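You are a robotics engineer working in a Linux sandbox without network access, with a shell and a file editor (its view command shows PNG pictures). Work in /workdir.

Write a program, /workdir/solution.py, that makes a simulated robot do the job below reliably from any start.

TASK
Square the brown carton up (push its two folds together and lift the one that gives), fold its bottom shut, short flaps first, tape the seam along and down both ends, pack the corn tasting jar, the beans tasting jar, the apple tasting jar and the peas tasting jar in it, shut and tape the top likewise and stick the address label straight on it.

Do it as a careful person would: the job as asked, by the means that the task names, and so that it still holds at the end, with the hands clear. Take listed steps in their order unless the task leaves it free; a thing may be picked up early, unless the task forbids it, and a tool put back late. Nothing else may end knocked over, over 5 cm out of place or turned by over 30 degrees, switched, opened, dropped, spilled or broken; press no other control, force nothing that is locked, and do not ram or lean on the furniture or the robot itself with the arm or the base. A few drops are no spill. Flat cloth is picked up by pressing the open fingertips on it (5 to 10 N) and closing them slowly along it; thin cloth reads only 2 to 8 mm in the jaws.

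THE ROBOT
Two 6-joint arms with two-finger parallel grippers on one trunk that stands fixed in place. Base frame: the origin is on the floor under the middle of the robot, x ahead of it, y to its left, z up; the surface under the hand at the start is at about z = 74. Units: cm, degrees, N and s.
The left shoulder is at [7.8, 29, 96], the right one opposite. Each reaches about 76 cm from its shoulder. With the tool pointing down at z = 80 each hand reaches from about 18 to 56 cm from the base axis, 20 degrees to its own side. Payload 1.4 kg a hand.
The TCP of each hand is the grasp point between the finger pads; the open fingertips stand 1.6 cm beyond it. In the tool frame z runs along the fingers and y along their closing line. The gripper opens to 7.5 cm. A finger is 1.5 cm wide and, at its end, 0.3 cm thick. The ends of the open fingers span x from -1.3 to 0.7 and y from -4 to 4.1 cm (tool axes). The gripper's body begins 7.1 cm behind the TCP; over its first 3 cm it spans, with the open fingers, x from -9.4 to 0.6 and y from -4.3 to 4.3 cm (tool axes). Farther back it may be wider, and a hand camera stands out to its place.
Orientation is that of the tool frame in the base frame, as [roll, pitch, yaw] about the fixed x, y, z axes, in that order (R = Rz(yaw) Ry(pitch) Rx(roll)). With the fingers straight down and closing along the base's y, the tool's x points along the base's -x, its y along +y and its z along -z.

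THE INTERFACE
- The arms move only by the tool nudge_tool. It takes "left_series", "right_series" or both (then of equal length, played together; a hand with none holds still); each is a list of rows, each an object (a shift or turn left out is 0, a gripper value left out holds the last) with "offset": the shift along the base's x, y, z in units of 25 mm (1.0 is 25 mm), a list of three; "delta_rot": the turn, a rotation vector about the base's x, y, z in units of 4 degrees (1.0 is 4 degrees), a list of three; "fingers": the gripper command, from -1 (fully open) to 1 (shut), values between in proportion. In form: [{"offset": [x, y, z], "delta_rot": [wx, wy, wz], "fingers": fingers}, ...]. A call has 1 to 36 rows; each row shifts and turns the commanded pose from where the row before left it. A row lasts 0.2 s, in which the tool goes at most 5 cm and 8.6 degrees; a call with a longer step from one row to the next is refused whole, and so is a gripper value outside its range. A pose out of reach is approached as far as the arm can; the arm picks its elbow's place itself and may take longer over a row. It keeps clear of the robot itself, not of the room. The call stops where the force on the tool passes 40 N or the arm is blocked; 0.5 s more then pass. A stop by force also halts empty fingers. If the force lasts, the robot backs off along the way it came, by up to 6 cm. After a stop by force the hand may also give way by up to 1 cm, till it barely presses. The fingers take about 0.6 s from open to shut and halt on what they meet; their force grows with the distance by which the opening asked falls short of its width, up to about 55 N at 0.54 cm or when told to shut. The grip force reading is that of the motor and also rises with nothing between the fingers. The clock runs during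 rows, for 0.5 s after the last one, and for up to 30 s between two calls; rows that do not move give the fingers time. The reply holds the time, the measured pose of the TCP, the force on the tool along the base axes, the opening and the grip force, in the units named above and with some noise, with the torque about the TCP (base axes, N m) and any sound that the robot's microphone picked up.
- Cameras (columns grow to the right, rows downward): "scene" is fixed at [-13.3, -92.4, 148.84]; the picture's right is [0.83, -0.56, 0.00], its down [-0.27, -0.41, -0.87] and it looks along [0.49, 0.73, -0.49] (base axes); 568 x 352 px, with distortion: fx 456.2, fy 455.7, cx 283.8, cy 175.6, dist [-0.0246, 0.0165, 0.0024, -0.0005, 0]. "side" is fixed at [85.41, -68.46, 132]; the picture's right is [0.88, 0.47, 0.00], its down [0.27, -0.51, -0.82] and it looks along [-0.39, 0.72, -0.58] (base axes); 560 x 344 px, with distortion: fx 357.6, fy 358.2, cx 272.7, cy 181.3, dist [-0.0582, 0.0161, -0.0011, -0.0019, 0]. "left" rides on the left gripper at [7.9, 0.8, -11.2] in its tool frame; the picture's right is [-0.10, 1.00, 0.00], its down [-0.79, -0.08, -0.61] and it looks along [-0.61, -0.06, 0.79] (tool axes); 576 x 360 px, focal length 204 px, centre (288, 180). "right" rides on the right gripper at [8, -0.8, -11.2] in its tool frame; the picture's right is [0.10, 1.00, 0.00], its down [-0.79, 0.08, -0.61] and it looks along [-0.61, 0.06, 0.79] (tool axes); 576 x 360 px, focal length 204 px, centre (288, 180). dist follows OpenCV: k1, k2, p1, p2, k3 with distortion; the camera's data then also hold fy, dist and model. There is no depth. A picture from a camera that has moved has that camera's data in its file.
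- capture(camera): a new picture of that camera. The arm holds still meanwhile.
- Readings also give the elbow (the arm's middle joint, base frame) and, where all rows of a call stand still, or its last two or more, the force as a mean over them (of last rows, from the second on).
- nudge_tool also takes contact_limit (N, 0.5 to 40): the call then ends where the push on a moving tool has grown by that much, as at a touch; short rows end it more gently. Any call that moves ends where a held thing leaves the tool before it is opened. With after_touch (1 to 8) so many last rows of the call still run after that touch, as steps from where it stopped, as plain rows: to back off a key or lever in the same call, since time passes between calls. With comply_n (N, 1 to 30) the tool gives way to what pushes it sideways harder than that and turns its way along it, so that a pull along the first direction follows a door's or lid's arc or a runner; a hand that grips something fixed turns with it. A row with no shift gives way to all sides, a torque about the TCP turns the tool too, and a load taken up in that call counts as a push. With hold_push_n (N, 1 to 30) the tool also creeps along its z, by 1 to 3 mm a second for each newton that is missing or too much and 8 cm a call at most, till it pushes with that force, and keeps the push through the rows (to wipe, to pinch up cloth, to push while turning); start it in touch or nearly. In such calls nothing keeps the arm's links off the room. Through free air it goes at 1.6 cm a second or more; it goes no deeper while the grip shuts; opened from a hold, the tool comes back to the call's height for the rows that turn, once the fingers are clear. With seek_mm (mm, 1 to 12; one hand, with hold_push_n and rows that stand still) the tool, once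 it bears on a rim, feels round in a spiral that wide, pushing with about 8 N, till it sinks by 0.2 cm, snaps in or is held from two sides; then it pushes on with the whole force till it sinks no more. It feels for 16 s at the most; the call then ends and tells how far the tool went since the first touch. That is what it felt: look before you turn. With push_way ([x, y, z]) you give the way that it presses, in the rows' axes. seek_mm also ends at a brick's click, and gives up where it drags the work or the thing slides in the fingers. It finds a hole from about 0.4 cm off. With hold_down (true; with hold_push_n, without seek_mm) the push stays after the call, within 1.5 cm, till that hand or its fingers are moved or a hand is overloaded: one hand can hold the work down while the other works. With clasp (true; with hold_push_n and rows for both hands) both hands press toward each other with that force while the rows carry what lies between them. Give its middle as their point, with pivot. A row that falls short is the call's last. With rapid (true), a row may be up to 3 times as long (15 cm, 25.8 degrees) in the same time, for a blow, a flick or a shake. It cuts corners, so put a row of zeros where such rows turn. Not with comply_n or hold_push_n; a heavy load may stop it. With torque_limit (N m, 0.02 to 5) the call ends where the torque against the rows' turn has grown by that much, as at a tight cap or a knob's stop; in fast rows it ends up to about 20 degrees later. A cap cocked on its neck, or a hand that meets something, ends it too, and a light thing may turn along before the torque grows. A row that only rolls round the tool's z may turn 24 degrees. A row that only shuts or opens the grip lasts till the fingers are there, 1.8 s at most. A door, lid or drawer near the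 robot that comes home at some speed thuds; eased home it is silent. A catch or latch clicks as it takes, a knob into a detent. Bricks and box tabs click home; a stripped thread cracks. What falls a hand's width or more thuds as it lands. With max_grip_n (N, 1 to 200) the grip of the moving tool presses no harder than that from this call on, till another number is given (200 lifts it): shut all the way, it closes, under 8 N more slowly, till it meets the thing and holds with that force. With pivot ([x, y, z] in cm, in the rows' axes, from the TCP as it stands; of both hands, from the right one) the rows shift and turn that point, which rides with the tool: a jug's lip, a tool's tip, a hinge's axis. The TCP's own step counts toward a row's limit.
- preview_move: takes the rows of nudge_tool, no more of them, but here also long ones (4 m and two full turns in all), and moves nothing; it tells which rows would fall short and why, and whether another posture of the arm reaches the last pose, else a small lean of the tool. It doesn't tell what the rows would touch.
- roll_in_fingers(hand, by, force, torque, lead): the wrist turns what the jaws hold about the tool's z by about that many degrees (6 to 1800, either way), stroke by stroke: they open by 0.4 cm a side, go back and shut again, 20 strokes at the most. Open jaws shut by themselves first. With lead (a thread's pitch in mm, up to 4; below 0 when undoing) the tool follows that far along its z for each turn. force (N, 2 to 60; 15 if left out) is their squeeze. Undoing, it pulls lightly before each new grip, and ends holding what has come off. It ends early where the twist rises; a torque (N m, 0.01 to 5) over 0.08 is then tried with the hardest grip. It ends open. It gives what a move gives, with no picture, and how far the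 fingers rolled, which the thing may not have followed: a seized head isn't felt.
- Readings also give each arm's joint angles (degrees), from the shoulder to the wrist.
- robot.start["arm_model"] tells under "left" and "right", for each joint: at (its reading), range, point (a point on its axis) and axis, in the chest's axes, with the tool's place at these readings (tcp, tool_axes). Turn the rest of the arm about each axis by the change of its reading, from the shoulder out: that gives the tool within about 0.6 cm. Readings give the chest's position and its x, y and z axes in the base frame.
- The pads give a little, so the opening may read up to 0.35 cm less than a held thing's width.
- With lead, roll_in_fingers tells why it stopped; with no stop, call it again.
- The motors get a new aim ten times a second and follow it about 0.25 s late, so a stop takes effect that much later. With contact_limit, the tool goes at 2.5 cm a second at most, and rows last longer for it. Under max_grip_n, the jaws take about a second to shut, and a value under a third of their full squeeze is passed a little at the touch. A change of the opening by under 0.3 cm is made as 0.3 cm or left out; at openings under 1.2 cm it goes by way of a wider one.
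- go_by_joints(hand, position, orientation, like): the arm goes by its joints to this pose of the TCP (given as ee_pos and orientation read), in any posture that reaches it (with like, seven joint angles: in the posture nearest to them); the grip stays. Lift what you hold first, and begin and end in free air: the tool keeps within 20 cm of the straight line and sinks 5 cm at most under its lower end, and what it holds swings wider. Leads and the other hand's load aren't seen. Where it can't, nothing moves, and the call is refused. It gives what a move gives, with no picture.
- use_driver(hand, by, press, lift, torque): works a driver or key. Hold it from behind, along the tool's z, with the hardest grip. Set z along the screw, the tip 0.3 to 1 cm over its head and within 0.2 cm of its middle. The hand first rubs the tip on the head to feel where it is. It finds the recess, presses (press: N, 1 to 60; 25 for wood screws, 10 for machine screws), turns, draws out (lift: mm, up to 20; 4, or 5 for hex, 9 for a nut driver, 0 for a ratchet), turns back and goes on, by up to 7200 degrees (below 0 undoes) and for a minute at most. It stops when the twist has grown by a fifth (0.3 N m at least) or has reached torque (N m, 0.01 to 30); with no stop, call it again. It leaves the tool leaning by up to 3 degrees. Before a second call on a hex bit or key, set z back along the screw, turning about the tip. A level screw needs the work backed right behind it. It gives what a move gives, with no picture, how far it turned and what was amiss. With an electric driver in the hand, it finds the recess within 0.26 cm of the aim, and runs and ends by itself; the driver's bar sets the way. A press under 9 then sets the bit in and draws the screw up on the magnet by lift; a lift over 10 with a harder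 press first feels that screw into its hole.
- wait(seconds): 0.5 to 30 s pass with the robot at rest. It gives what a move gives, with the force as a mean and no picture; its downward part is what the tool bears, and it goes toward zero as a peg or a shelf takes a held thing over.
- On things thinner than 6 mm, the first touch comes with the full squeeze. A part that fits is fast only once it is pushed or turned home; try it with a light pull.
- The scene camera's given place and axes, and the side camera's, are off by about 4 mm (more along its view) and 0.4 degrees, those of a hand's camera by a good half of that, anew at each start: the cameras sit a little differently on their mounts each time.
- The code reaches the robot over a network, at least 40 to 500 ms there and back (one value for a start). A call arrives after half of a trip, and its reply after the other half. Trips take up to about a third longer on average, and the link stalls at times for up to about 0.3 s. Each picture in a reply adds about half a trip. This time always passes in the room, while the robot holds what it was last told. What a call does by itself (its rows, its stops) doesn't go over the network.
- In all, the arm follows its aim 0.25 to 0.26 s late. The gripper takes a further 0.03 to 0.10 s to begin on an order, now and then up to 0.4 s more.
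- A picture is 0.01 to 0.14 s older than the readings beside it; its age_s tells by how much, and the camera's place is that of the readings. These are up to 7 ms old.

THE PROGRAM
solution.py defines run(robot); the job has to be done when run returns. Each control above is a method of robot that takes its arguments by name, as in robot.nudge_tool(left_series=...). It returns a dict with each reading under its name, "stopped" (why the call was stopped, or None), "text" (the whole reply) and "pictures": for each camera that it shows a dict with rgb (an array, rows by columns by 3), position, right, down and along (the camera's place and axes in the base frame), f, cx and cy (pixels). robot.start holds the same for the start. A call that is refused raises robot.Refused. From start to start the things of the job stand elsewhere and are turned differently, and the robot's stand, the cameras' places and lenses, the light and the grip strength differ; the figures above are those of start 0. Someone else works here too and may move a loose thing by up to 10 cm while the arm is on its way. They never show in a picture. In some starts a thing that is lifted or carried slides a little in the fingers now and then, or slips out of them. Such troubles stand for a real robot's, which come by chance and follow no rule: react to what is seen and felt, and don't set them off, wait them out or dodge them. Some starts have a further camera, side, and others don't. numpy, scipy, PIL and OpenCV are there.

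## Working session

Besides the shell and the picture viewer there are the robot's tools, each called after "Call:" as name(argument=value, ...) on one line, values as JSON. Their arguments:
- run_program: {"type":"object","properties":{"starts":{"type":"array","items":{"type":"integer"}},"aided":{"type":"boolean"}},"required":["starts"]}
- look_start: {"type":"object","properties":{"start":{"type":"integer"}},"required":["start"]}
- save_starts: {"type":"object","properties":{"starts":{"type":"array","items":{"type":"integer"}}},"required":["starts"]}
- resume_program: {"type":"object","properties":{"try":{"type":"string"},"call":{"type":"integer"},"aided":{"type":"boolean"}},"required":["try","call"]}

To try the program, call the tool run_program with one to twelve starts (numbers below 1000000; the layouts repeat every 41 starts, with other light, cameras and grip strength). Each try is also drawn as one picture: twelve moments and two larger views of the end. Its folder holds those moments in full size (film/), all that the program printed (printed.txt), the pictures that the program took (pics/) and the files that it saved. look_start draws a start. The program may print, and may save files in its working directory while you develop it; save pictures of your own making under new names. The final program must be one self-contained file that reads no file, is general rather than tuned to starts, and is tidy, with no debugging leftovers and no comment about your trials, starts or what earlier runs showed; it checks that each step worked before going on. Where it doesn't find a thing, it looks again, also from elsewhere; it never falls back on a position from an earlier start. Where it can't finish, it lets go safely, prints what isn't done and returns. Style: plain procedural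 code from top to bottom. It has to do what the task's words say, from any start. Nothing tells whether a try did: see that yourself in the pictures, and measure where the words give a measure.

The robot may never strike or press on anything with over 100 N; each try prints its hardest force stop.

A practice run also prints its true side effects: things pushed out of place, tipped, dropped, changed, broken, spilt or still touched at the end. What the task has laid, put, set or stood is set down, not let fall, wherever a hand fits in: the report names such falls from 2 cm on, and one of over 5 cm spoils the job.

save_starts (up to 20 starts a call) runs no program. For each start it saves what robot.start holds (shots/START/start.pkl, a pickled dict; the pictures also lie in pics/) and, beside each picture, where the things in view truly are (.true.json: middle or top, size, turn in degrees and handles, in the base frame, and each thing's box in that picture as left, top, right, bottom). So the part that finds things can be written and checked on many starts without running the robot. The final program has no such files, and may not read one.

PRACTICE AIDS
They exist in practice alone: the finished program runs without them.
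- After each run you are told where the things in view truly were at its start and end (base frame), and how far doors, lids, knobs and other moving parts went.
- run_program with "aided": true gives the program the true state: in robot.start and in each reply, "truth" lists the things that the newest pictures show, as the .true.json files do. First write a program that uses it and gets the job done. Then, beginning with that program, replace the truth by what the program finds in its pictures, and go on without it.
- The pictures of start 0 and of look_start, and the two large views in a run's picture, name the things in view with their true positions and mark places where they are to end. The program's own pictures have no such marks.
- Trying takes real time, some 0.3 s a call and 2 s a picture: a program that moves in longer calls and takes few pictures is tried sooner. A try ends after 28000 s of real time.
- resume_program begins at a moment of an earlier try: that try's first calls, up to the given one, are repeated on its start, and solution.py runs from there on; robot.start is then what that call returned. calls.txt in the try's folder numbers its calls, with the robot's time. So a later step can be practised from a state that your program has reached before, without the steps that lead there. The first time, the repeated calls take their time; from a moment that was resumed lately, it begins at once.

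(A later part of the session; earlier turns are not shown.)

```bash
cd /workdir && cat src/p2_see.py src/p3_fit.py
```

```text
# ---------------------------------------------------------------- pictures

CUBE = np.array(list(product((-1, 1), repeat=3)))


def aim_views(views):
    """Sets where each picture was truly taken from."""
    for camera, fault in FAULT.items():
        own = [v for v in views if v['camera'] == camera]
        p, R, mount = np.zeros((len(own), 3)), [np.eye(3)] * len(own), fault
        if own and camera in HANDS:
            q, give = np.array([v['joints'] for v in own]).swapaxes(0, 1)
            p, R = frames(camera, q + misreading(camera, q, fault) - give)[:2]
            p, mount = p + fault[12:15], fault[6:12]
        turn = Rotation.from_rotvec(mount[:3], degrees=True).as_matrix()
        for v, origin, axes in zip(own, p, R):
            v['at'], v['axes'] = origin + axes @ (v['mount'][0] + mount[3:]), axes @ turn @ v['mount'][1]


def project(view, points):
    d = (points - view['at']) @ view['axes']
    x, y = np.moveaxis(d[..., :2] / np.maximum(d[..., 2:], 0.3), -1, 0)
    if view['dist'].any():
        k1, k2, p1, p2, k3 = view['dist']
        r = np.minimum(x * x + y * y, 1.5)
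        s = 1 + r * (k1 + r * (k2 + r * k3))
        x, y = x * s + 2 * p1 * x * y + p2 * (r + 2 * x * x), y * s + p1 * (r + 2 * y * y) + 2 * p2 * x * y
    return np.stack([x, y], -1) * view['focus'] + view['centre']


def depth(view, points):
    return (points - view['at']) @ view['axes'][:, 2]


def sample(image, pixels):
    flat = pixels.astype(np.float32).reshape(len(pixels), -1, 2)
    return cv2.remap(image, flat, None, cv2.INTER_LINEAR).reshape(pixels.shape[:-1] + image.shape[2:])


def arm_hulls(hand):
    """Sets of points whose hulls cover the arm and what it holds."""
    p, R, _, joints = frames(hand, true_joints(hand))
    half = reading(hand, 'grip_width') / 2
    finger = np.array([(0.8, -0.2, 1.8), (0.8, 0.5, 1.8), (-1.5, -0.2, 1.8), (-1.5, 0.6, 1.8), (0.8, -0.2, -7.1),
                       (0.8, 3.1, -7.1), (-9.4, -0.2, -6.5), (-9.4, 3.1, -7.1)]) + half * Y
    parts = [finger, finger * [1, -1, 1], CUBE * [5.1, max(half + 3, 4.5), 0.6] - [4.3, 0, 7.6],
             CUBE * [5.1, 4.5, 2] - [4.3, 0, 10], CUBE * [3.6, 3.6, 4.5] - [4.4, 0, 16],
             CUBE * [5, 2.4, 2] + [5.5, 0, -11.5]]
    if hand in HELD:
        balls = HELD[hand]['balls']
        parts.append((balls[:, None, :3] + 0.8 * CUBE * balls[:, None, 3:4]).reshape(-1, 3))
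    links = [np.concatenate([a + 3.4 * CUBE, b + 3.4 * CUBE]) for a, b in zip(joints[1:4], joints[2:5])]
    return [hull + FAULT[hand][12:15] for hull in [p + part @ R.T for part in parts] + links]


def look(camera):
    """Takes a picture. Its tone holds the logarithms of brightness, of red over green and of green over blue."""
    picture = LINK['robot'].capture(camera=camera)['pictures'][camera]
    at = np.array(picture['position'], float)
    axes = Rotation.from_matrix(np.c_[picture['right'], picture['down'], picture['along']]).as_matrix()
    red, green, blue = cv2.split(np.log(cv2.GaussianBlur(picture['rgb'].astype(np.float32), (0, 0), 0.6) + 12))
    view = {'camera': camera, 'rgb': picture['rgb'], 'mount': (at, axes),
            'focus': np.array([picture['f'], picture.get('fy', picture['f'])]),
            'centre': np.array([picture['cx'], picture['cy']]) - 0.5,
            'dist': np.array(picture.get('dist', np.zeros(5)), float),
            'tone': cv2.merge([green, 3 * (red - green), 1.5 * (green - blue)]),
            'clear': np.full(red.shape, 999, np.float32)}
    if camera in HANDS:
        p, R = read_pose(camera)
        q = joints_for(camera, p, R)[0]
        view['mount'] = (at - p) @ R, R.T @ axes
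        view['joints'] = q, q + misreading(camera, q, FAULT[camera]) - true_joints(camera)
    aim_views([view])
    for hull in arm_hulls('left') + arm_hulls('right'):
        ahead = depth(view, hull)
        if ahead.min() > 0.3:
            outline = cv2.convexHull(np.clip(project(view, hull), -9000, 9000).astype(np.int32))
            covered = cv2.fillConvexPoly(np.zeros(red.shape, np.uint8), outline, 1) > 0
            view['clear'][covered] = np.minimum(view['clear'][covered], ahead.mean())
    return view


def fixed_views():
    return [look(camera) for camera in ('scene', 'side') if camera in LINK['cameras']]
# ---------------------------------------------------------------- shapes and their edges in the pictures

def pieces(corners, counts):
    """A line through the corners, cut into so many pieces a side."""
    corners = np.asarray(corners, float)
    sides = zip(corners, corners[1:], np.broadcast_to(counts, len(corners) - 1))
    points = np.concatenate([np.linspace(a, b, n, endpoint=False) for a, b, n in sides] + [corners[-1:]])
    return np.stack([points[:-1], points[1:]], 1)


def joined(shapes):
    """A shape is a pair: pieces of its edges, and the rectangles (corner, side, side) that may hide them."""
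    return tuple(np.concatenate(part) for part in zip(*shapes))


def placed(shape, origin, axes):
    return shape[0] @ axes.T + origin, shape[1] @ axes.T + np.outer(X, origin)


def ring(middle, radius, count=12):
    return pieces([middle + radius * heading(a) for a in np.linspace(0, 360, count + 1)], 1), np.zeros((0, 3, 3))


def block(middle, half):
    middle, sides = np.asarray(middle, float), np.diag(half)
    square = np.array([(1, 1, 0), (-1, 1, 0), (-1, -1, 0), (1, -1, 0), (1, 1, 0)])
    counts = [max(2, int(0.8 * half[k % 2])) for k in range(4)]
    edges = [pieces(middle + (square + s * Z) * half, counts) for s in ((1, -1) if half[2] > 0.1 else (1,))]
    if half[2] > 1.5:
        edges += [pieces(middle + np.array([c - Z, c + Z]) * half, 3) for c in square[:4]]
    faces = [[middle + s * sides[k] - sides[k - 1] - sides[k - 2], 2 * sides[k - 1], 2 * sides[k - 2]]
             for k in range(3) for s in (1, -1)]
    return np.concatenate(edges), np.array(faces)


def unblocked(eye, points, faces):
    corner, a, b = faces.swapaxes(0, 1)
    normal, ray = unit(np.cross(a, b)), points - eye
    t = dot(corner - eye, normal) / (ray @ normal.T + 1e-9)
    hit = eye + t[..., None] * ray[:, None] - corner
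    inside = np.maximum(np.abs(dot(hit, a) / dot(a, a) - 0.5), np.abs(dot(hit, b) / dot(b, b) - 0.5)) < 0.5
    return ~((t > 0) & (t < 1) & inside & (np.abs(dot(points[:, None] - corner, normal)) > 0.1)).any(1)


def profiles(view, shape, span):
    """For the edge pieces in sight: their numbers, their normals, and the picture's edge strength along these."""
    edges, faces = shape
    middles = edges.mean(1)
    pixels, ahead = project(view, middles), depth(view, middles)
    run = np.diff(project(view, edges), axis=1)[:, 0]
    inside = (pixels > 0).all(1) & (pixels < view['clear'].shape[::-1]).all(1)
    seen = np.flatnonzero(inside & (ahead > 3) & (norm(run) > 2) & unblocked(view['at'], middles, faces))
    along, length = unit(run[seen]), np.minimum(norm(run[seen]), 14)[:, None]
    normal = along[:, ::-1] * [-1, 1]
    if not len(seen):
        return seen, normal, np.zeros((0, 2 * span + 1))
    line = pixels[seen, None] + np.arange(-span - 4, span + 5)[:, None] * normal[:, None]
    strip = line[:, :, None] + np.linspace(-0.45, 0.45, 7)[:, None] * (length * along)[:, None, None]
    tone = sample(view['tone'], strip).mean(2)
    free = ~maximum_filter1d(sample(view['clear'], line) < ahead[seen, None], 9, axis=1)[:, 4:-4]
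    step = norm(tone[:, 2:] - tone[:, :-2])
    step = np.maximum(step[:, 3:-3] - 0.8 * np.minimum(step[:, :-6], step[:, 6:]) - 0.012, 0) * free
    peak = maximum_filter1d(step, 5, axis=1)
    strength = step ** 2 / (peak + 1e-6) / (peak + 0.06) * np.sqrt(length / 14)
    keep = free.mean(1) > 0.3
    return seen[keep], normal[keep], strength[keep]


def best_shift(strength, slopes, start, scale):
    """The change of the parameters, in their spreads, that lays the most pieces on edges, and the share that do."""
    rows = np.arange(len(strength), dtype=np.float32)
    blurred = {w: gaussian_filter1d(maximum_filter1d(strength, w), 0.35 * w + 0.2).astype(np.float32)
               for w in (1, 3, 5, 9)}

    def worth(width, shifts):
        columns = (shifts @ slopes.T + strength.shape[1] // 2).astype(np.float32)
        hits = cv2.remap(blurred[width], columns, np.tile(rows, (len(shifts), 1)), cv2.INTER_LINEAR)
        return hits.sum(1) - 0.5 * dot(start + shifts, start + shifts)

    found = []
    for widest in (9, 5, 3):
        mean, spread = np.zeros(len(start)), np.eye(len(start)) * scale ** 2
        for turn in range(16):
            shifts = RNG.multivariate_normal(mean, spread, 1500 if turn < 3 else 400)
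            pixels = np.sqrt(dot(slopes @ spread, slopes).mean())
            width = 1 if pixels < 1.5 or turn > 12 else min(widest, 3 if pixels < 4 else 5 if pixels < 9 else 9)
            best = shifts[np.argsort(-worth(width, shifts))[:40]]
            mean, spread = best.mean(0), 0.75 * np.cov(best.T) + 0.2 * spread
        found.append(mean)
    shift = found[np.argmax(worth(1, np.array(found)))]
    return shift, worth(3, shift[None])[0] / (len(strength) + 4)


def fit(views, model, guess, spread, scales=(1, 0.4, 0.12)):
    """The parameters near the guess that lay the model's edges on those in the pictures, and how well (0 to 1)."""
    x, steps = np.array(guess, float), np.diag(spread)[np.nonzero(spread)]
    gone = np.zeros(len(steps))
    for scale in scales:
        shape = model(x)
        middles = shape[0].mean(1)
        varied = np.array([model(x + 0.05 * step)[0].mean(1) for step in steps])
        strength, slopes = [], []
        for view in views:
            seen, normal, profile = profiles(view, shape, int(10 + 50 * scale))
            strength.append(profile)
            slopes.append(dot(project(view, varied[:, seen]) - project(view, middles[seen]), normal).T / 0.05)
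        if sum(map(len, strength)) < 8:
            return x, 0
        shift, score = best_shift(np.concatenate(strength), np.concatenate(slopes), gone, scale)
        x, gone = x + shift @ steps, gone + shift
    return x, score


# ---------------------------------------------------------------- calibration

ARM_SPREAD = [0.5, 0.5, 0.5, 2.5, 2, 2] + [0.25] * 3 + [0.2] * 3 + [0.6, 0.4, 0.4] + [0.4, 0.6]
FAULT_SPREAD = np.array(2 * ARM_SPREAD + [0.4] * 12)


def match_features(views):
    """Spots seen in two pictures: the pictures' numbers and the rays to the spot in each camera's axes."""
    sift = cv2.SIFT_create(900, contrastThreshold=0.015)
    rays, marks, pairs, paired = [], [], [], []
    for view in views:
        mask = cv2.erode((view['clear'] > 900).astype(np.uint8), np.ones((9, 9)))
        spots, mark = sift.detectAndCompute(cv2.cvtColor(view['rgb'], cv2.COLOR_RGB2GRAY), mask)
        need(len(spots) > 2, 'the %s camera shows nothing' % view['camera'])
        flat = (np.array([[s.pt] for s in spots]) - 0.25 - view['centre']) / view['focus']
        rays.append(unit(np.c_[cv2.undistortPoints(flat, np.eye(3), view['dist'])[:, 0], np.ones(len(spots))]))
        marks.append(np.sqrt(mark / mark.sum(1, keepdims=True)))
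    for a, b in combinations(range(len(views)), 2):
        unlike = 1 - marks[a] @ marks[b].T
        partner, two = unlike.argmin(1), np.partition(unlike, 1, axis=1)
        sure = (two[:, 0] < 0.55 * two[:, 1]) & (unlike.argmin(0)[partner] == np.arange(len(partner)))
        pairs += [(a, b)] * sure.sum()
        paired.append(np.stack([rays[a][sure], rays[b][partner[sure]]], 1))
    return np.array(pairs), np.concatenate(paired)


def sight_lines(views, matches):
    pairs, rays = matches
    at, axes = np.array([v['at'] for v in views]), np.array([v['axes'] for v in views])
    return at[pairs.T], np.einsum('knij,nkj->kni', axes[pairs.T], rays)


def mismatch(views, matches):
    """By how many degrees the two sight lines to each spot miss each other."""
    at, (a, b) = sight_lines(views, matches)
    base = at[1] - at[0]
    slack = np.hypot(norm(np.cross(a, np.cross(b, base))), norm(np.cross(b, np.cross(base, a))))
    return dot(base, np.cross(a, b)) / (slack + 1e-9) / DEG


def adjust(views, misfit, tolerances, x=(), spread=()):
    """Sets the faults of arms and cameras, and the parameters x, so that the misfit (degrees) is least."""
    def errors(values):
        FAULT.update(zip(FAULT, np.split(values[:46], [17, 34, 40])))
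        aim_views(views)
        return misfit(values[46:])

    values = np.concatenate([*FAULT.values(), x])
    prior, spread = np.r_[np.zeros(46), x], np.r_[FAULT_SPREAD, spread]
    for turn, tolerance in enumerate(tolerances):
        error = errors(values)
        if turn % 4 == 0:
            slopes = np.array([errors(values + 0.01 * step) - error for step in np.eye(len(values))]) / 0.01
        weighted = slopes / (2 * tolerance * (1 + (error / tolerance / 1.5) ** 2)) ** 2
        values = values - np.linalg.solve(weighted @ slopes.T + np.diag(spread ** -2.0),
                                          weighted @ error + (values - prior) / spread ** 2)
    errors(values)
    return values[46:]
```

```bash
cd /workdir && cat src/p4_find.py
```

```text
# ---------------------------------------------------------------- finding the things

# Joint angles from which the hands' cameras cover the table with the wrists turned every way.
SURVEY = {
    'left': [(5, 5, 100, 80, 80, 35), (45, 50, 55, 60, 100, 80), (75, -5, 120, 10, 120, 90),
             (60, 5, 130, 60, 125, -50), (40, 15, 130, -25, 95, -70), (5, 0, 120, 10, 55, -90),
             (70, 50, 45, 55, 110, -95), (65, 50, 50, 70, 130, -90), (45, 40, 70, 70, 120, -90),
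             (25, 30, 90, 82, 95, -50)],
    'right': [(-25, 0, 125, 50, 55, -50), (-15, 20, 70, 70, 90, -85), (15, 25, 115, 65, 130, -55),
              (35, 35, 75, 80, 130, -80), (60, 0, 95, 80, 115, -105), (60, 30, 110, -20, 125, -95),
              (40, 25, 120, -40, 125, 100), (40, 45, 70, 45, 55, 105), (45, 35, 85, 75, 70, 100),
              (-15, 15, 105, 70, 65, 95)]}
GRAIN = 0.4     # of the grids on which things are searched for


def plan_view(views, middle, reach):
    """A grid on the level round the middle, and the median tone that the views show there, less the table's."""
    axes = [np.arange(-r, r, GRAIN) for r in np.broadcast_to(reach, 2)]
    grid = middle + np.stack(np.meshgrid(*axes, 0, indexing='ij'), -1)[:, :, 0]
    layers = []
    for view in views:
        pixels, ahead = project(view, grid), depth(view, grid)
        seen = (ahead > 3) & (sample(view['clear'], pixels) > 990) & (unit(view['at'] - grid)[..., 2] > 0.4)
        layers.append(np.where(seen[..., None], sample(view['tone'], pixels) - LINK['wood'][view['camera']], 99))
    layers = np.sort(layers, axis=0)
    count = (layers < 99).sum(0, keepdims=True)
    median = sum(np.take_along_axis(layers, k // 2, 0)[0] for k in (np.maximum(count - 1, 0), count)) / 2
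    return grid, np.where(count[0] > 0, median, 0)


def learn_wood(views):
    """Notes the tone that the table has in each camera."""
    LINK['wood'] = {camera: np.zeros(3) for camera in FAULT}
    for camera in LINK['cameras']:
        tone = plan_view([v for v in views if v['camera'] == camera], np.array([50, -10, TABLE]), (18, 50))[1]
        tone = tone[tone.any(-1)]
        redness = np.argsort(tone[:, 1])
        LINK['wood'][camera] = np.median(tone[redness[len(tone) // 2:]], axis=0)


def within(u, v, half_u, half_v):
    return (np.abs(u) < half_u) & (np.abs(v) < half_v)


def carton_shape(shear, flaps):
    """The carton about its middle, its long side along x; the flaps' folds are given for +z, then for -z."""
    a, b = 9.5 * X, 6.75 * heading(shear)
    corners, edges, faces = [a - b, a + b, b - a, -a - b, a - b], [], []
    for k, (p, q) in enumerate(zip(corners, corners[1:])):
        along, half, count = unit(q - p), HINGE[k % 2], 5 + 2 * (k % 2)
        out = np.cross(along, Z)
        faces.append([p + 0.175 * out - half * Z, q - p, 2 * half * Z])
        edges += [pieces([c + 0.35 * out - half * Z, c + 0.35 * out + half * Z], 3) for c in (p, q)]
        for up, fold in ((Z, flaps[k] * DEG), (-Z, flaps[k + 4] * DEG)):
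            reach, skin = FLAP * (np.cos(fold) * up - np.sin(fold) * out), 0.175 * (np.cos(fold) * out + np.sin(fold) * up)
            ends = np.array([p + 0.15 * along, q - 0.15 * along]) + 0.175 * out + half * up
            rim = np.array([ends[0], ends[0] + reach, ends[1] + reach, ends[1]])
            faces.append([ends[0], ends[1] - ends[0], reach])
            edges += [pieces(rim + skin, [3, count, 3]), pieces(rim - skin, [3, count, 3]), pieces(ends + skin, count)]
    return np.concatenate(edges), np.array(faces)


Kind = namedtuple('Kind', 'height sign pattern reach yaws shape boxes')
KINDS = {
    'flat carton': Kind(
        75.0, lambda light, red, yellow: np.interp(red, [-0.6, -0.4, -0.17, -0.05], [0, 1, 1, -0.5]) * (light > -0.4),
        lambda u, v: (within(u, v, 16.4, 11.2), within(u, v, 18.4, 13.2)), 23, range(-160, 20, 4),
        placed(carton_shape(2, np.zeros(8)), 74.585 * Z, spin(X, 90)), [((0, 0, 74.6), (16.5, 11.4, 0.6))]),
    'board': Kind(
        74.8, lambda light, red, yellow: np.clip(-red, 0.4, 0.9) * (light > -0.6),
        lambda u, v: (within(u, v, 9, 8.5), within(u, v, 11, 10.5)), 16, range(0, 180, 5),
        block((0, 0, 74.4), (9, 8.5, 0.4)), [((0, 0, 74.4), (9, 8.5, 0.4))]),
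    'jar': Kind(
        81.0, lambda light, red, yellow: 0.5 * np.clip(light, -0.2, 1) - yellow,
        lambda u, v: (np.hypot(u, v) < 1.8, np.abs(np.hypot(u, v) - 2.5) < 0.4), 4, [0],
        joined([ring(81 * Z, 1.75), ring(81 * Z, 2.15), ring(80.8 * Z, 2.5)]), [((0, 0, 77.5), (2.5, 2.5, 3.5))]),
    'label': Kind(
        81.5, lambda light, red, yellow: light,
        lambda u, v: (within(u, v, 5, 3), within(u - 3, v, 5.5, 5.8)), 11, range(-60, 61, 5),
        joined([block((0, 0, 81.5), (5, 3, 0.01)), block((3.55, 0, 77.6), (5.5, 6, 3.6))]),
        [((3.3, 0, 77.7), (5.9, 6, 3.75))]),
    'gun': Kind(
        78.8, lambda light, red, yellow: np.clip(red - yellow, 0.3, 1.3),
        lambda u, v: ((np.hypot(u - 3.9, v - 1) < 3.5) | within(u + 9, v + 1.9, 5.5, 1),
                      (np.hypot(u - 3.9, v - 1) < 6.5) | within(u + 9, v + 1.9, 8, 4)), 19, range(-60, 61, 4),
        joined([ring((3.7, 0.9, 79.2), 3.82), ring((3.7, 0.9, 79.2), 5.53), block((-8.8, -1.85, 76.3), (6.45, 1, 2))]),
        [((3.9, 1, 76.9), (5.3, 5.3, 2.9)), ((11, -3, 76.9), (4.4, 3.3, 2.9)), ((-8, -1.9, 76), (7.4, 1.3, 2.2))]),
    'corner': Kind(
        TABLE, lambda light, red, yellow: np.clip(red, -0.6, 0),
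        lambda u, v: (within(u - 20, v + 2, 20, 2) | within(u - 2, v + 30, 2, 30),
                      within(u - 18, v, 22, 4) | within(u, v + 28, 4, 32)), 61, range(-14, 15, 2),
        (pieces([(40, 0, TABLE), (0, 0, TABLE), (0, -100, TABLE)], [8, 25]), np.zeros((0, 3, 3))), []),
}


def footing(place):
    """Where a jar's shape begins: lower if it stands off the board."""
    return level(place, -0.8 * ('board' in SOLID and distance(level(place, 74.4), SOLID['board']) > 0))


def shape_at(kind, place):
    return placed(KINDS[kind].shape, footing(place) if kind == 'jar' else level(place, 0), spin(Z, place[2]))


def search(views, kind, middle, reach, taken=()):
    """Roughly where (x, y, yaw) near the middle the sign of this kind of thing stands out most in its pattern."""
    height, sign, pattern, size, yaws = KINDS[kind][:5]
    grid, tone = plan_view(views, level(middle, height), np.add(reach, size))
    values, rim = sign(*np.moveaxis(tone, -1, 0)).astype(np.float32), int(size / GRAIN)
    cells = grid[:2 * rim + 1, :2 * rim + 1] - grid[rim, rim]
    places = grid[rim:-rim, rim:-rim, :2].reshape(-1, 2)
    barred = sum(norm(places - place[:2]) < 4 for place in taken)
    found = []
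    for yaw in yaws:
        inside, around = pattern(cells @ heading(yaw), cells @ heading(yaw + 90))
        around = around & ~inside
        weights = (inside / inside.sum() - around / around.sum()).astype(np.float32)
        match = cv2.matchTemplate(values, weights, cv2.TM_CCORR).ravel() - 9 * barred
        found.append((match.max(), *places[match.argmax()], yaw))
    return np.array(max(found)[1:])


def settle(views, kind, place):
    """Exactly where it lies, and how well its edges agree."""
    spread = [0.6, 0.6, 0 if kind == 'jar' else 3]
    turns = {'flat carton': (0, 180), 'gun': (-9, 0, 9)}.get(kind, (0,))
    place, score = max((fit(views, lambda x: shape_at(kind, x), place + turn * Z, spread, (1, 0.3)) for turn in turns),
                       key=lambda result: result[1])
    points = shape_at(kind, place)[0].mean(1)
    framed = np.any([(sample(v['clear'], project(v, points)) > 0) & (depth(v, points) > 3) for v in views], axis=0)
    return place, score * min(1, framed.mean() / 0.75) ** 2


def locate(views, kind, middle, reach, taken=(), tries=3):
    """The best fitting of the likeliest few places, and its score."""
    taken, found = list(taken), []
    for _ in range(tries):
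        taken.append(search(views, kind, middle, reach, taken))
        found.append(settle(views, kind, taken[-1]))
        if found[-1][1] > 0.36:
            break
    return max(found, key=lambda result: result[1])


def calibrate(views, matches, things):
    """Refines the faults by the edges of things (kind, place) whose sizes and heights are known."""
    def middles(x):
        return np.concatenate([shape_at(kind, place)[0].mean(1) for (kind, _), place in zip(things, x.reshape(-1, 3))])

    def misfit(x):
        points = middles(x)
        off = [(dot(project(v, points[seen]), normal) - found) / v['focus'][0] / DEG for v, seen, normal, found in marks]
        return np.concatenate([mismatch(views, matches)] + off)

    x = np.concatenate([place for _, place in things])
    for span, tolerances in ((8, (0.8, 0.5, 0.3, 0.3)), (4, (0.3, 0.2, 0.15, 0.15)), (3, (0.15, 0.12, 0.12, 0.12))):
        shape = joined([shape_at(kind, place) for (kind, _), place in zip(things, x.reshape(-1, 3))])
        marks, offsets = [], np.arange(-span, span + 1)
        for view in views:
            seen, normal, strength = profiles(view, shape, span)
            peak = offsets[np.argmax(strength * np.exp(-(offsets / span) ** 2), axis=1)]
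            strength = strength * (np.abs(offsets - peak[:, None]) < 2) + 1e-9
            found = dot(project(view, shape[0][seen].mean(1)), normal) + strength @ offsets / strength.sum(1)
            sharp = strength.max(1) > 0.2
            marks.append((view, seen[sharp], normal[sharp], found[sharp]))
        x = adjust(views, misfit, tolerances, x, [1, 1, 3] * len(things))
    return x.reshape(-1, 3)


def placard_box(views, matches):
    """The leaning placard at the back of the table, from the spots on it that two pictures show."""
    at, (a, b) = sight_lines(views, matches)
    across = np.cross(b, np.cross(a, b))
    spots = at[0] + a * (dot(at[1] - at[0], across) / (dot(a, across) + 1e-9))[:, None] - TABLE * Z
    sure = (np.abs(mismatch(views, matches)) < 0.15) & (norm(across) > 0.15)
    spots = spots[sure & (np.abs(spots - [80, -20, 17]) < [32, 45, 11]).all(1)]
    need(len(spots) > 10, 'the back of the table is not seen')
    found = []
    for yaw in range(-45, 46):
        local = spots @ spin(Z, yaw) @ spin(Y, 31)
        close = np.exp(-((local[:, :1] - local[:, 0]) / 0.6) ** 2)
        found.append((close.sum(1).max(), yaw, local[close[close.sum(1).argmax()] > 0.2]))
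    _, yaw, local = max(found)
    axes, (low, high) = spin(Z, yaw) @ spin(Y, 31), np.percentile(local[:, 1], [2, 98])
    plane = np.median(local[:, 0])
    middle = [plane + 3, (low + high) / 2, plane * np.tan(31 * DEG) + 15]
    return box(axes @ middle + TABLE * Z, [3, max(22.5, 41 - (high - low) / 2), 16], axes)


def survey():
    SOLID['table'] = [box([60, 0, TABLE - 10], [60, 120, 10])]
    SOLID['wall'] = [box([50, 48, 100], [80, 10, 60])]
    SOLID['unknown'] = [box([60, 0, 78], [60, 120, 5]), box([80, 0, 90], [22, 120, 18])]
    views = []
    park('right')
    for hand in HANDS:
        for q in SURVEY[hand]:
            travel(hand, way_at(hand, np.array(q, float), WIDE))
            views.append(look(hand))
        park(hand)
    del SOLID['unknown']
    return views + fixed_views()


def kind_of(name):
    return 'jar' if name in JARS else name


def note(name, place):
    axes = spin(Z, place[2])
    PLACE[name] = np.array(place, float)
    SOLID[name] = [box(level(place, 0) + axes @ middle, half, axes) for middle, half in KINDS[kind_of(name)].boxes]


def name_jars(views, places):
    """The places in the order of JARS: peas are greenest, beans reddest, and corn is yellower than apple."""
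    tones = [plan_view(views, level(place, TABLE + 2.5), 1.4)[1].mean((0, 1)) for place in places]
    peas, *rest, beans = sorted(range(4), key=lambda k: tones[k][1])
    apple, corn = sorted(rest, key=lambda k: tones[k][2])
    return [places[k] for k in (corn, beans, apple, peas)]


def find_things(views):
    matches = match_features(views)
    adjust(views, lambda _: mismatch(views, matches), (3, 3, 2, 1.5, 1, 0.7, 0.5, 0.35, 0.25, 0.2) + (0.15,) * 5)
    learn_wood(views)
    things = []
    for kind, middle, reach in (('corner', (23, 54), 20), ('flat carton', (43, -18), 24), ('label', (54, 12), 22),
                                ('gun', (45, -48), 19), ('board', (37, 16), (16, 22))):
        place, score = locate(views, kind, middle, reach)
        need(score > 0.25 or kind in ('corner', 'board'), 'the %s is not found' % kind)
        things.append((kind, place))
    board, jars = things[-1][1], []
    for _ in JARS:
        place, score = locate(views, 'jar', board, 15, jars, tries=6)
        need(score > 0.2, 'a jar is not found')
        jars.append(place)
    corner, *places = calibrate(views, matches, things + [('jar', place) for place in name_jars(views, jars)])
    for name, place in zip(('flat carton', 'label', 'gun', 'board') + JARS, places):
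        note(name, place)
    PLACE['corner'], axes = corner, spin(Z, corner[2])
    SOLID['wall'] = [box(level(corner, 100) + 9 * axes[:, 1], [100, 10, 60], axes)]
    SOLID['placard'] = [placard_box(views, matches)]


def on_table(points):
    """How far the points lie behind the table's front edge."""
    return (points - level(PLACE['corner'], 0)) @ heading(PLACE['corner'][2])


def glance(hand, target, far=28, turn=0):
    """A picture of the target from the hand's camera, from a place so far off and turned round it."""
    ahead, now = bearing(target - SHOULDER[hand]) + turn, AIM[hand]

    def plan(side, slope, roll):
        R = tool(ahead + side, 72 - slope, roll)
        return [way(target - R @ ([7.9, 0, -11.2] + far * spin(Y, -22) @ Z), R, now.gap if hand in HELD else WIDE)]

    def cost(side, slope, roll):
        return (abs(side) + abs(slope - 55) + abs(roll) / 2) / 100

    best, _ = choose(hand, plan, product((-40, -20, 0, 20, 40), (30, 42, 55, 68), (-40, 0, 40)), solids(), cost,
                     enough=3, other=[AIM[OTHER[hand]]])
    travel(hand, plan(*best)[0])
    return look(hand)


def look_again(name, hand):
    """Finds a thing anew, first from where the hand is, and returns how far it has moved."""
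    kind, before = kind_of(name), PLACE[name]
    taken = [PLACE[jar] for jar in JARS if jar != name and jar in PLACE and kind == 'jar']
    views = [look(hand)] + (fixed_views() if kind == 'flat carton' else [])
    for turn in (0, 35, -35, None):
        place, score = settle(views, kind, before)
        if score < 0.36:
            place, score = locate(views, kind, before, 13, taken)
        if score > (0.34 if turn == 0 else 0.28):
            note(name, place)
            return norm((place - before) * [1, 1, 0.2])
        need(turn is not None, 'the %s is lost from sight' % kind)
        views = [glance(hand, level(before, KINDS[kind].height), 32, turn)] + (fixed_views() if turn == 0 else views)


def approach(hand, plan, moved):
    """Goes to the first waypoint of the plan till a look from there shows its thing unmoved; returns the plan."""
    for _ in range(4):
        travel(hand, plan()[0])
        if moved(hand) < 1.5:
            ways = plan()
            travel(hand, ways[0])
            return ways
    need(False, 'a thing does not stay where it is')


# How the carton may stand: its tilt, the height of its middle and the fold of the flaps at its other end.
STANCES = {'lying': (spin(X, 90), 81.1, 0), 'on legs': (np.eye(3), 85.35, 0),
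           'on end': (spin(Y, -90), 83.85, 90), 'upright': (np.eye(3), 78.7, 90)}


def carton_frame(state=None, stance=None):
    """The carton's middle and axes; x runs along its long side, z out of the end that is being worked on."""
    state, stance = CARTON['state'] if state is None else state, stance or CARTON['stance']
    tilt, height, _ = STANCES[stance]
    sunk = 6.75 * (1 - np.sin(state[3] * DEG)) * (stance == 'lying')
    return level(state, height - sunk), spin(Z, state[2]) @ tilt


def carton_model(state):
    return placed(carton_shape(state[3], np.r_[state[4:], [STANCES[CARTON['stance']][2]] * 4]), *carton_frame(state))


def carton_boxes(state):
    return [box(corner + (a + b) / 2, [norm(a) / 2, norm(b) / 2, 0.2], unit(np.array([a, b, np.cross(a, b)])).T)
            for corner, a, b in carton_model(np.asarray(state, float))[1]]


def note_carton(state, stance=None):
    CARTON.update(state=np.array(state, float), stance=stance or CARTON['stance'])
    SOLID['carton'] = carton_boxes(CARTON['state'])


def see_carton(hand, loose=1.0, folds=6, views=None):
    """Measures the carton, which may be loose cm and its folds so many degrees off; returns how far it has moved.

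    If the views leave doubt, the hand, unless that is None, looks again from elsewhere.
    """
    before = CARTON['state']
    spread = np.r_[loose, loose, 4 * loose, 2 + 2 * loose, np.broadcast_to(folds, 4)]
    views = views or [glance(hand, carton_frame()[0])] + fixed_views()
    for turn, yaws in ((20, [0]), (-40, [0, -28, 28]), (50, [0, -28, 28, -60, 60]), (None, [0, -15, 15, -45, 45, 90])):
        state, score = fit(views, carton_model, before, spread)
        if score < 0.38:
            starts = [before + np.r_[r * heading(a) + yaw * Z, np.zeros(5)]
                      for r, step in ((0, 360), (4.5, 60), (9, 36)) for a in range(0, 360, step) for yaw in yaws]
            rough = [fit(views, carton_model, start, np.r_[2, 2, 10, 3, spread[4:]], (1, 0.3)) for start in starts]
            other = fit(views, carton_model, max(rough, key=lambda result: result[1])[0], spread)
            state, score = other if other[1] > score + 0.03 else (state, score)
        if score > (0.37 if hand and turn == 20 else 0.33 if hand else 0.26):
            note_carton(state)
            return norm(state[:2] - before[:2]) + abs(state[2] - before[2]) / 6
        need(hand and turn, 'the carton is not as it should be')
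        views = [glance(hand, carton_frame()[0], 32, turn)] + fixed_views() + views[:1]


def see_from_here(hand, folds=6):
    return see_carton(hand, 0.7, folds, [look(camera) for camera in HANDS] + fixed_views())


def connect(robot):
    LINK.update(robot=robot, now=robot.start, cameras=list(robot.start['pictures']))
    for hand in HANDS:
        take_as_aim(hand)
```

```bash
cd /workdir && cat src/p7_carry.py src/p8_tape.py
```

```text
# ---------------------------------------------------------------- moving the carton with both hands

def clasping_way(hand, middle, yaw, lean, off=0, squeeze=0):
    """The hand beside the carton, the back of one finger flat on its long wall."""
    out, straight = -SIDE[hand] * heading(yaw + 90), tool(yaw, lean)
    R, spot = straight @ spin(X, -11 * SIDE[hand]), middle + (7.1 + off) * out
    gap = 1.2 if CARTON['stance'] == 'upright' else WIDE
    return way(spot + 2.5 * straight[:, 2] - R @ [0, (gap / 2 + 0.35) * SIDE[hand], 1.6], R, gap, -squeeze * out, spot)


def clasping_ways(hand, poses, squeeze):
    """The hand's way to the carton, on through the poses (middle, yaw, lean) and off."""
    def beside(pose):
        above = shifted(clasping_way(hand, *pose, 2), np.interp(pose[2], [0, 25], [2, 5]) * Z)
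        return [above, clasping_way(hand, *pose, 1.3), clasping_way(hand, *pose)]

    return beside(poses[0]) + [clasping_way(hand, *pose, 0, squeeze) for pose in poses] + beside(poses[-1])[::-1]


def clasping_rooms(paths, squeeze):
    return np.min([room(hand, [clasping_ways(hand, poses, squeeze) for poses in paths], others()) for hand in HANDS], 0)


def carry(plan, squeeze):
    """Clasps the carton and takes it through the poses that the plan gives for where it is then seen."""
    for _ in range(4):
        for hand in HANDS:
            travel(hand, clasping_ways(hand, plan(), squeeze)[0])
        if see_from_here('right', 4) < 1:
            break
    ways = {hand: clasping_ways(hand, plan(), squeeze) for hand in HANDS}
    travel('right', ways['right'][0])
    for part, step, turn in ((slice(3), 1.2, 5), (slice(3, 4), 0.4, 2), (slice(4, -3), 1.2, 5), (slice(-3, None), 0.8, 3)):
        move({hand: ways[hand][part] for hand in HANDS}, step=step, turn=turn)


def shift_carton(goal):
    """Slides the carton over the table to the goal (x, y, yaw), unless it is there; when full, it lags in the turn."""
    def plan():
        now, height = CARTON['state'][:3], carton_frame()[0][2] + 1.5
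        places = np.linspace(now, goal + np.clip(2 * (goal - now), -lag, lag) * Z, 4)
        paths = [[(level(place, height), place[2], lean) for place in places] for lean in leans]
        return paths[np.argmax(clasping_rooms(paths, squeeze))]

    squeeze, lag, leans = (4, 0, range(0, 71, 10)) if CARTON['stance'] == 'on legs' else (9, 4, range(15, 46, 10))
    for slack in (1, 1, 1.2, 1.5, 2):
        if (np.abs(polar(CARTON['state'][:3]) - polar(goal)) < slack * np.array([1, 2, 2])).all():
            return
        carry(plan, squeeze)
        note_carton(np.r_[goal, CARTON['state'][3:]])
        see_carton('right', 1.2, 4)
    need(False, 'the carton does not go where it is pushed')


def tipping_poses(lean, high, goal, turn):
    """The way of the clasped spot, so high over the carton's middle: up, round till the open end faces the robot, and down.

    What the hands' turn falls short of a quarter, the carton makes up between them as it is set down.
    """
    spot, poses = CARTON['state'][:3] - 2 * heading(CARTON['state'][2]), []
    for angle, place in zip(np.linspace(0, turn, 7), np.linspace(spot, goal + high * heading(goal[2]), 7)):
        height = TABLE + 1.5 + dot(heading(angle), np.array([11.1 + high, 11.8, 0]))
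        poses.append((level(place, height), place[2], lean - angle))
    landing = level(place, STANCES['on end'][1] + 2.1), goal[2], lean - turn
    return [(level(spot, STANCES['on legs'][1] + high), spot[2], lean)] + poses + [landing]


def tipping_plan():
    """How to clasp the carton, and where to set it on its end so that the right hand can take it on."""
    now, best = CARTON['state'][:3], (-99, None)
    grips = list(product(range(58, 83, 4), (0, 2.2)))
    rooms = clasping_rooms([tipping_poses(*grip, now, 90)[:2] for grip in grips], 8)
    grip = grips[np.argmax(np.minimum(rooms, 1) + [lean / 30 - high / 8 for lean, high in grips])]
    options = [(*grip, now + shift, turn) for shift in product(range(-14, 1, 2), (-3, 0, 3, 6), (-15, 0, 10))
               for turn in (90, 82, 74) if on_table(level(now + shift, 0)) > 7]
    feet = np.array([outline(goal - 3.3 * heading(goal[2]), 8.1, 7.1) for *_, goal, _ in options])
    rooms = np.minimum(clasping_rooms([tipping_poses(*option) for option in options], 8), distance(feet, others()).min(1) - 0.7)
    rooms = np.minimum(rooms, 1.5) + 0.05 * rooms - [(90 - turn) / 20 for *_, turn in options]
    for k in np.argsort(-rooms)[:30]:
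        if rooms[k] > best[0]:
            best = max(best, (min(rooms[k], standing_plan(np.r_[options[k][2], 90], 'on end')[1]), k))
    return options[best[1]]


def turn_over():
    lean, high, goal, turn = tipping_plan()
    carry(lambda: tipping_poses(lean, high, goal, turn), 8)
    note_carton(np.r_[goal, 90, np.zeros(4)], 'on end')
    park('left')
    see_carton('right', 2, 3)
    stand_up('upright')
# ---------------------------------------------------------------- taping

ROLLER = np.array([14.2, -5.05, 76.9])      # the middle of the gun's roller, as the gun lies
END = 11.05                                 # from the carton's middle to the roller's, when that is on a short wall


def frame_of(name):
    return level(PLACE[name], 0), spin(Z, PLACE[name][2])


def holding(hand, origin, axes, force=(0, 0, 0), at=None):
    """The waypoint that puts the frame of what the hand holds there."""
    offset, turn = HELD[hand]['frame']
    return way(origin - axes @ turn.T @ offset, axes @ turn.T, 0, force, at)


def held_frame(hand, w):
    offset, turn = HELD[hand]['frame']
    return w.p + w.R @ offset, w.R @ turn


def see_in_hand(hand, kind, spread):
    """Measures how the thing sits in the fingers, shifted along and turned about the tool's axes; returns the score."""
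    def frame(x):
        turn = Rotation.from_rotvec(x[3:], degrees=True).as_matrix()
        return x[:3] + turn @ held['frame'][0], turn @ held['frame'][1]

    held, now = HELD.pop(hand), here(hand)
    views, HELD[hand] = [look(hand)], held
    x, score = fit(views, lambda x: placed(placed(KINDS[kind].shape, *frame(x)), now.p, now.R), np.zeros(6), spread)
    held['frame'] = frame(x)
    return score


def gun_grip():
    origin, axes = frame_of('gun')
    at = way(origin + axes @ [-6, -1.85, 76.1], axes @ tool(0, 30), 4.9)
    return [shifted(at, 9 * Z), at]


def take_gun():
    for _ in range(3):
        above, at = approach('right', gun_grip, lambda hand: look_again('gun', hand))
        go('right', shifted(at, 2.2 * Z), step=1)
        if norm(here('right').p - AIM['right'].p) < 0.9:
            go('right', at, step=0.5)
            if 1.4 < set_jaws('right', 0, 5, max_grip_n=200) < 3:
                break
            set_jaws('right', at.gap)
        go('right', above, step=1.5)
    else:
        need(False, 'the tape gun is not gripped')
    origin, axes = frame_of('gun')
    balls = [level(3.9 * X + Y + 2.8 * heading(a), 76.9) for a in range(0, 360, 60)] + [(9, -3.5, 76.9), (13, -3, 76.9)]
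    hold('right', at, 4.1, origin + axes @ [3.5, 0, 76.9], origin + np.array(balls) @ axes.T, 2.9)
    HELD['right']['frame'] = (origin - at.p) @ at.R, at.R.T @ axes
    del SOLID['gun']
    go('right', shifted(above, gap=0), step=1.2)
    see_gun()


def see_gun():
    score = see_in_hand('right', 'gun', [0.4, 0.1, 0.4, 0.7, 4, 0.7])
    need(reading('right', 'grip_width') > 1.4 and score > 0.2, 'the tape gun has slipped')


def put_gun_back():
    travel('right', shifted(holding('right', *frame_of('gun')), 9 * Z), step=3)
    see_gun()
    down = holding('right', *frame_of('gun'))
    go('right', shifted(down, 2 * Z), step=1.5)
    go('right', down, down._replace(push=way(down.p, down.R, 0, -2.5 * Z, level(PLACE['gun'], 77)).push), step=0.35, turn=1)
    del HELD['right']
    AIM['right'] = down
    set_jaws('right', 5.5)
    note('gun', PLACE['gun'])
    go('right', shifted(AIM['right'], 9 * Z), step=2)


def carton_top():
    return carton_frame()[0] + (HINGE[1] + 0.18) * Z


def rolling_way(ahead, up, lean, forward=0, down=0):
    """The gun's roller over the seam, so far ahead of and above the middle of the top, pushing forward and down."""
    yaw = CARTON['state'][2]
    roller, axes = carton_top() + ahead * heading(yaw) + up * Z, spin(Z, yaw) @ spin(Y, 90 - lean) @ spin(X, 90)
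    return holding('right', roller - axes @ ROLLER, axes, forward * heading(yaw) - down * Z, roller)


def roll(*spots, step=0.4):
    """Moves the roller through these spots and returns how far ahead and how high it has got."""
    go('right', *[rolling_way(*spot) for spot in spots], step=step, turn=5 * step)
    origin, axes = held_frame('right', here('right'))
    return ((origin + axes @ ROLLER - carton_top()) @ carton_frame()[1])[::2]


def steadying_ways(spots, skews, forward, gun_ways):
    """The left hand's way down to press on the top against the gun, a finger on each side of one of these spots."""
    def plan(ahead, aside, skew, lean):
        R, spot = tool(yaw + skew, lean), carton_top() + carton_frame()[1] @ [ahead, aside, 0]
        gap = 3 if aside else 4.7 / np.cos(skew * DEG)
        w = way(spot - R @ [0.6, 0, 1.6], R, gap, forward * heading(yaw) - 26 * Z, spot)
        return [shifted(w, 6.5 * Z), shifted(w, Z)] + [w] * len(gun_ways)

    yaw, options = CARTON['state'][2], [spot + grip for spot in spots for grip in product(skews, range(20, 66, 5))]
    grip, _ = choose('left', plan, options, others(), lambda ahead, aside, skew, lean: (abs(ahead) + lean / 10) / 10,
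                     near=[carton_boxes(np.r_[CARTON['state'][:4], [90] * 4])], other=gun_ways[:1] * 2 + gun_ways)
    return plan(*grip)[:3]


def tape_wall(wall, first, last, force):
    """Rolls along an end wall from one (height, lean) to another, pressing harder till the tape is heard to unroll."""
    down = np.sign(force)
    for force in force + down * np.array([0, 2, 4]):
        roll((wall, *first), (wall, *first, 0.75 * force))
        ahead, _ = roll((wall, first[0] - down / 2, first[1], force, down), (wall, *last, force, down))
        if heard('rip') and abs(ahead - wall) < 1.5:
            return ahead, force
        roll((wall, *last), (1.15 * wall, *last), (1.15 * wall, *first), step=0.8)
    need(False, 'the tape does not stick to an end of the carton')


def tape_far_end():
    """Sticks the tape on the far wall and rolls it up and over the rim; returns how far ahead that wall is felt."""
    roll((END + 2.5, -1, 28), (END + 2, -5.7, 19), step=1.5)
    wall, force = tape_wall(END, (-5.7, 17), (-1.3, 24), -6.5)
    for up in np.arange(-0.9, 1.6, 0.35):
        ahead, height = roll((END, up, 25, 0.8 * force, -1))
        if wall - ahead > 0.3:
            break
    over = height + 1.8 - np.sqrt(1.44 - (1.2 - np.clip(wall - ahead, 0, 1.2)) ** 2)
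    for lift in (0.2, 0.6, 1.0):
        if roll((wall - 1, over + lift, 26, -3), (wall - 2.3, over + lift, 26, -2, 6))[0] < wall - 1.3:
            return wall
    need(False, 'the tape gun does not get over the carton\'s rim')


def tape_near_end(wall):
    """Rolls the tape over the near rim and down the wall, and tips the gun till its blade cuts."""
    over = roll((wall + 3, 1.2, 51, -1.5, 9))[1]
    roll((wall + 1.6, over, 51, -1.5, 6))
    over = np.clip(over, 0.5, 1.7)
    wall, force = tape_wall(wall, (over - 3, 51), (over - 7.3, 49), 8.5)
    for lean in range(44, 25, -3):
        roll((wall, over - 7.2, lean, 0.9 * force, 1))
        if heard('snap'):
            roll((wall, over - 7, lean), (wall - 2.5, over - 7, lean - 4), (wall - 2.5, 2, 28), step=1)
            return
    need(False, 'the tape is not cut')


def run_tape():
    first = [rolling_way(END + 2.5, 3.5, 33), rolling_way(END, -5, 17, -8), rolling_way(5, 1.2, 24, 0, 14)]
    steady = approach('left', lambda: steadying_ways(product((-3, -4.5, -6), [0]), range(-50, 1, 10), 3, first), see_from_here)
    go('left', *steady[1:], step=0.5)
    note_carton(np.r_[CARTON['state'][:4], [90] * 4])
    travel('right', rolling_way(END + 2.5, 3.5, 33), step=3)
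    see_gun()
    see_from_here(None, 2)
    wall = tape_far_end() - 2 * END
    roll((7.5, 1.2, 25, -1.5, 11), (5, 1.2, 24, -1.5, 14))
    go('left', *steady[1::-1], step=1.2)
    park('left')
    roll((-4, 1.2, 36, -1.5, 14), (-6, 1.2, 51, -1.5, 9))
    last = [rolling_way(-6, 1.2, 51), rolling_way(-END, -5, 51, 8), rolling_way(-END, -5, 30, 8)]
    steady = steadying_ways(product((1, 3, 5), (2, 3.5)), range(-80, 1, 10), -3, last)
    travel('left', steady[0])
    go('left', steady[1], step=1.5)
    go('left', steady[2], step=0.35)
    tape_near_end(wall)
    go('left', *steady[1::-1], step=1.2)
    park('left')


def tape_shown(views, start, end, out):
    """How much more orange than the card beside it each stretch of this line is, on the face that looks out so."""
    origin, axes = carton_top(), carton_frame()[1]
    points = origin + (np.linspace(start, end, 6)[:, None] + np.outer([-0.6, 0, 0.6, -5.6, -4.8, 4.8, 5.6], Y)) @ axes.T
    shown = [np.zeros(6)]
    for view in views:
        pixels = project(view, points)
        seen = (sample(view['clear'], pixels) > 990).all(1) & (unit(view['at'] - points[:, 1]) @ axes @ out > 0.25)
        orange = sample(view['tone'], pixels)[..., 1:].sum(-1)
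        shown.append(seen * (orange[:, :3].min(1) - np.median(orange[:, 3:], axis=1)))
    return np.max(shown, axis=0)


def seam_is_taped():
    """Whether the tape shows along the top and down the near end; the far end is heard to stick."""
    near_rim, views = carton_top() - 9.85 * heading(CARTON['state'][2]), fixed_views()
    for turn in (-15, 15, -45):
        views.append(glance('right', near_rim, 22, turn))
        see_carton('right', 0.7, 3, views)
        along, down = tape_shown(views, -8 * X, 8 * X, Z), tape_shown(views, (-9.85, 0, -1.2), (-9.85, 0, -3), -X)
        if min(along.min(), down.min()) > 0.25:
            return True
    return False


def taping_place():
    """The right wrist only gets round both ends of the carton if that stands just so."""
    radius, turn = (43.5, -20.5) if CARTON['stance'] == 'on legs' else (44.3, -14.5)
    return clear_place(radius, 30, turn, carton_top() * Z + [(14.3, 0, -3.5), (18.2, 0, 5.5), (1.5, 8.8, -4)])


def tape_seam():
    for _ in range(2):
        shift_carton(taping_place())
        take_gun()
        run_tape()
        put_gun_back()
        if seam_is_taped():
            return
    need(False, 'the seam is not taped')
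```

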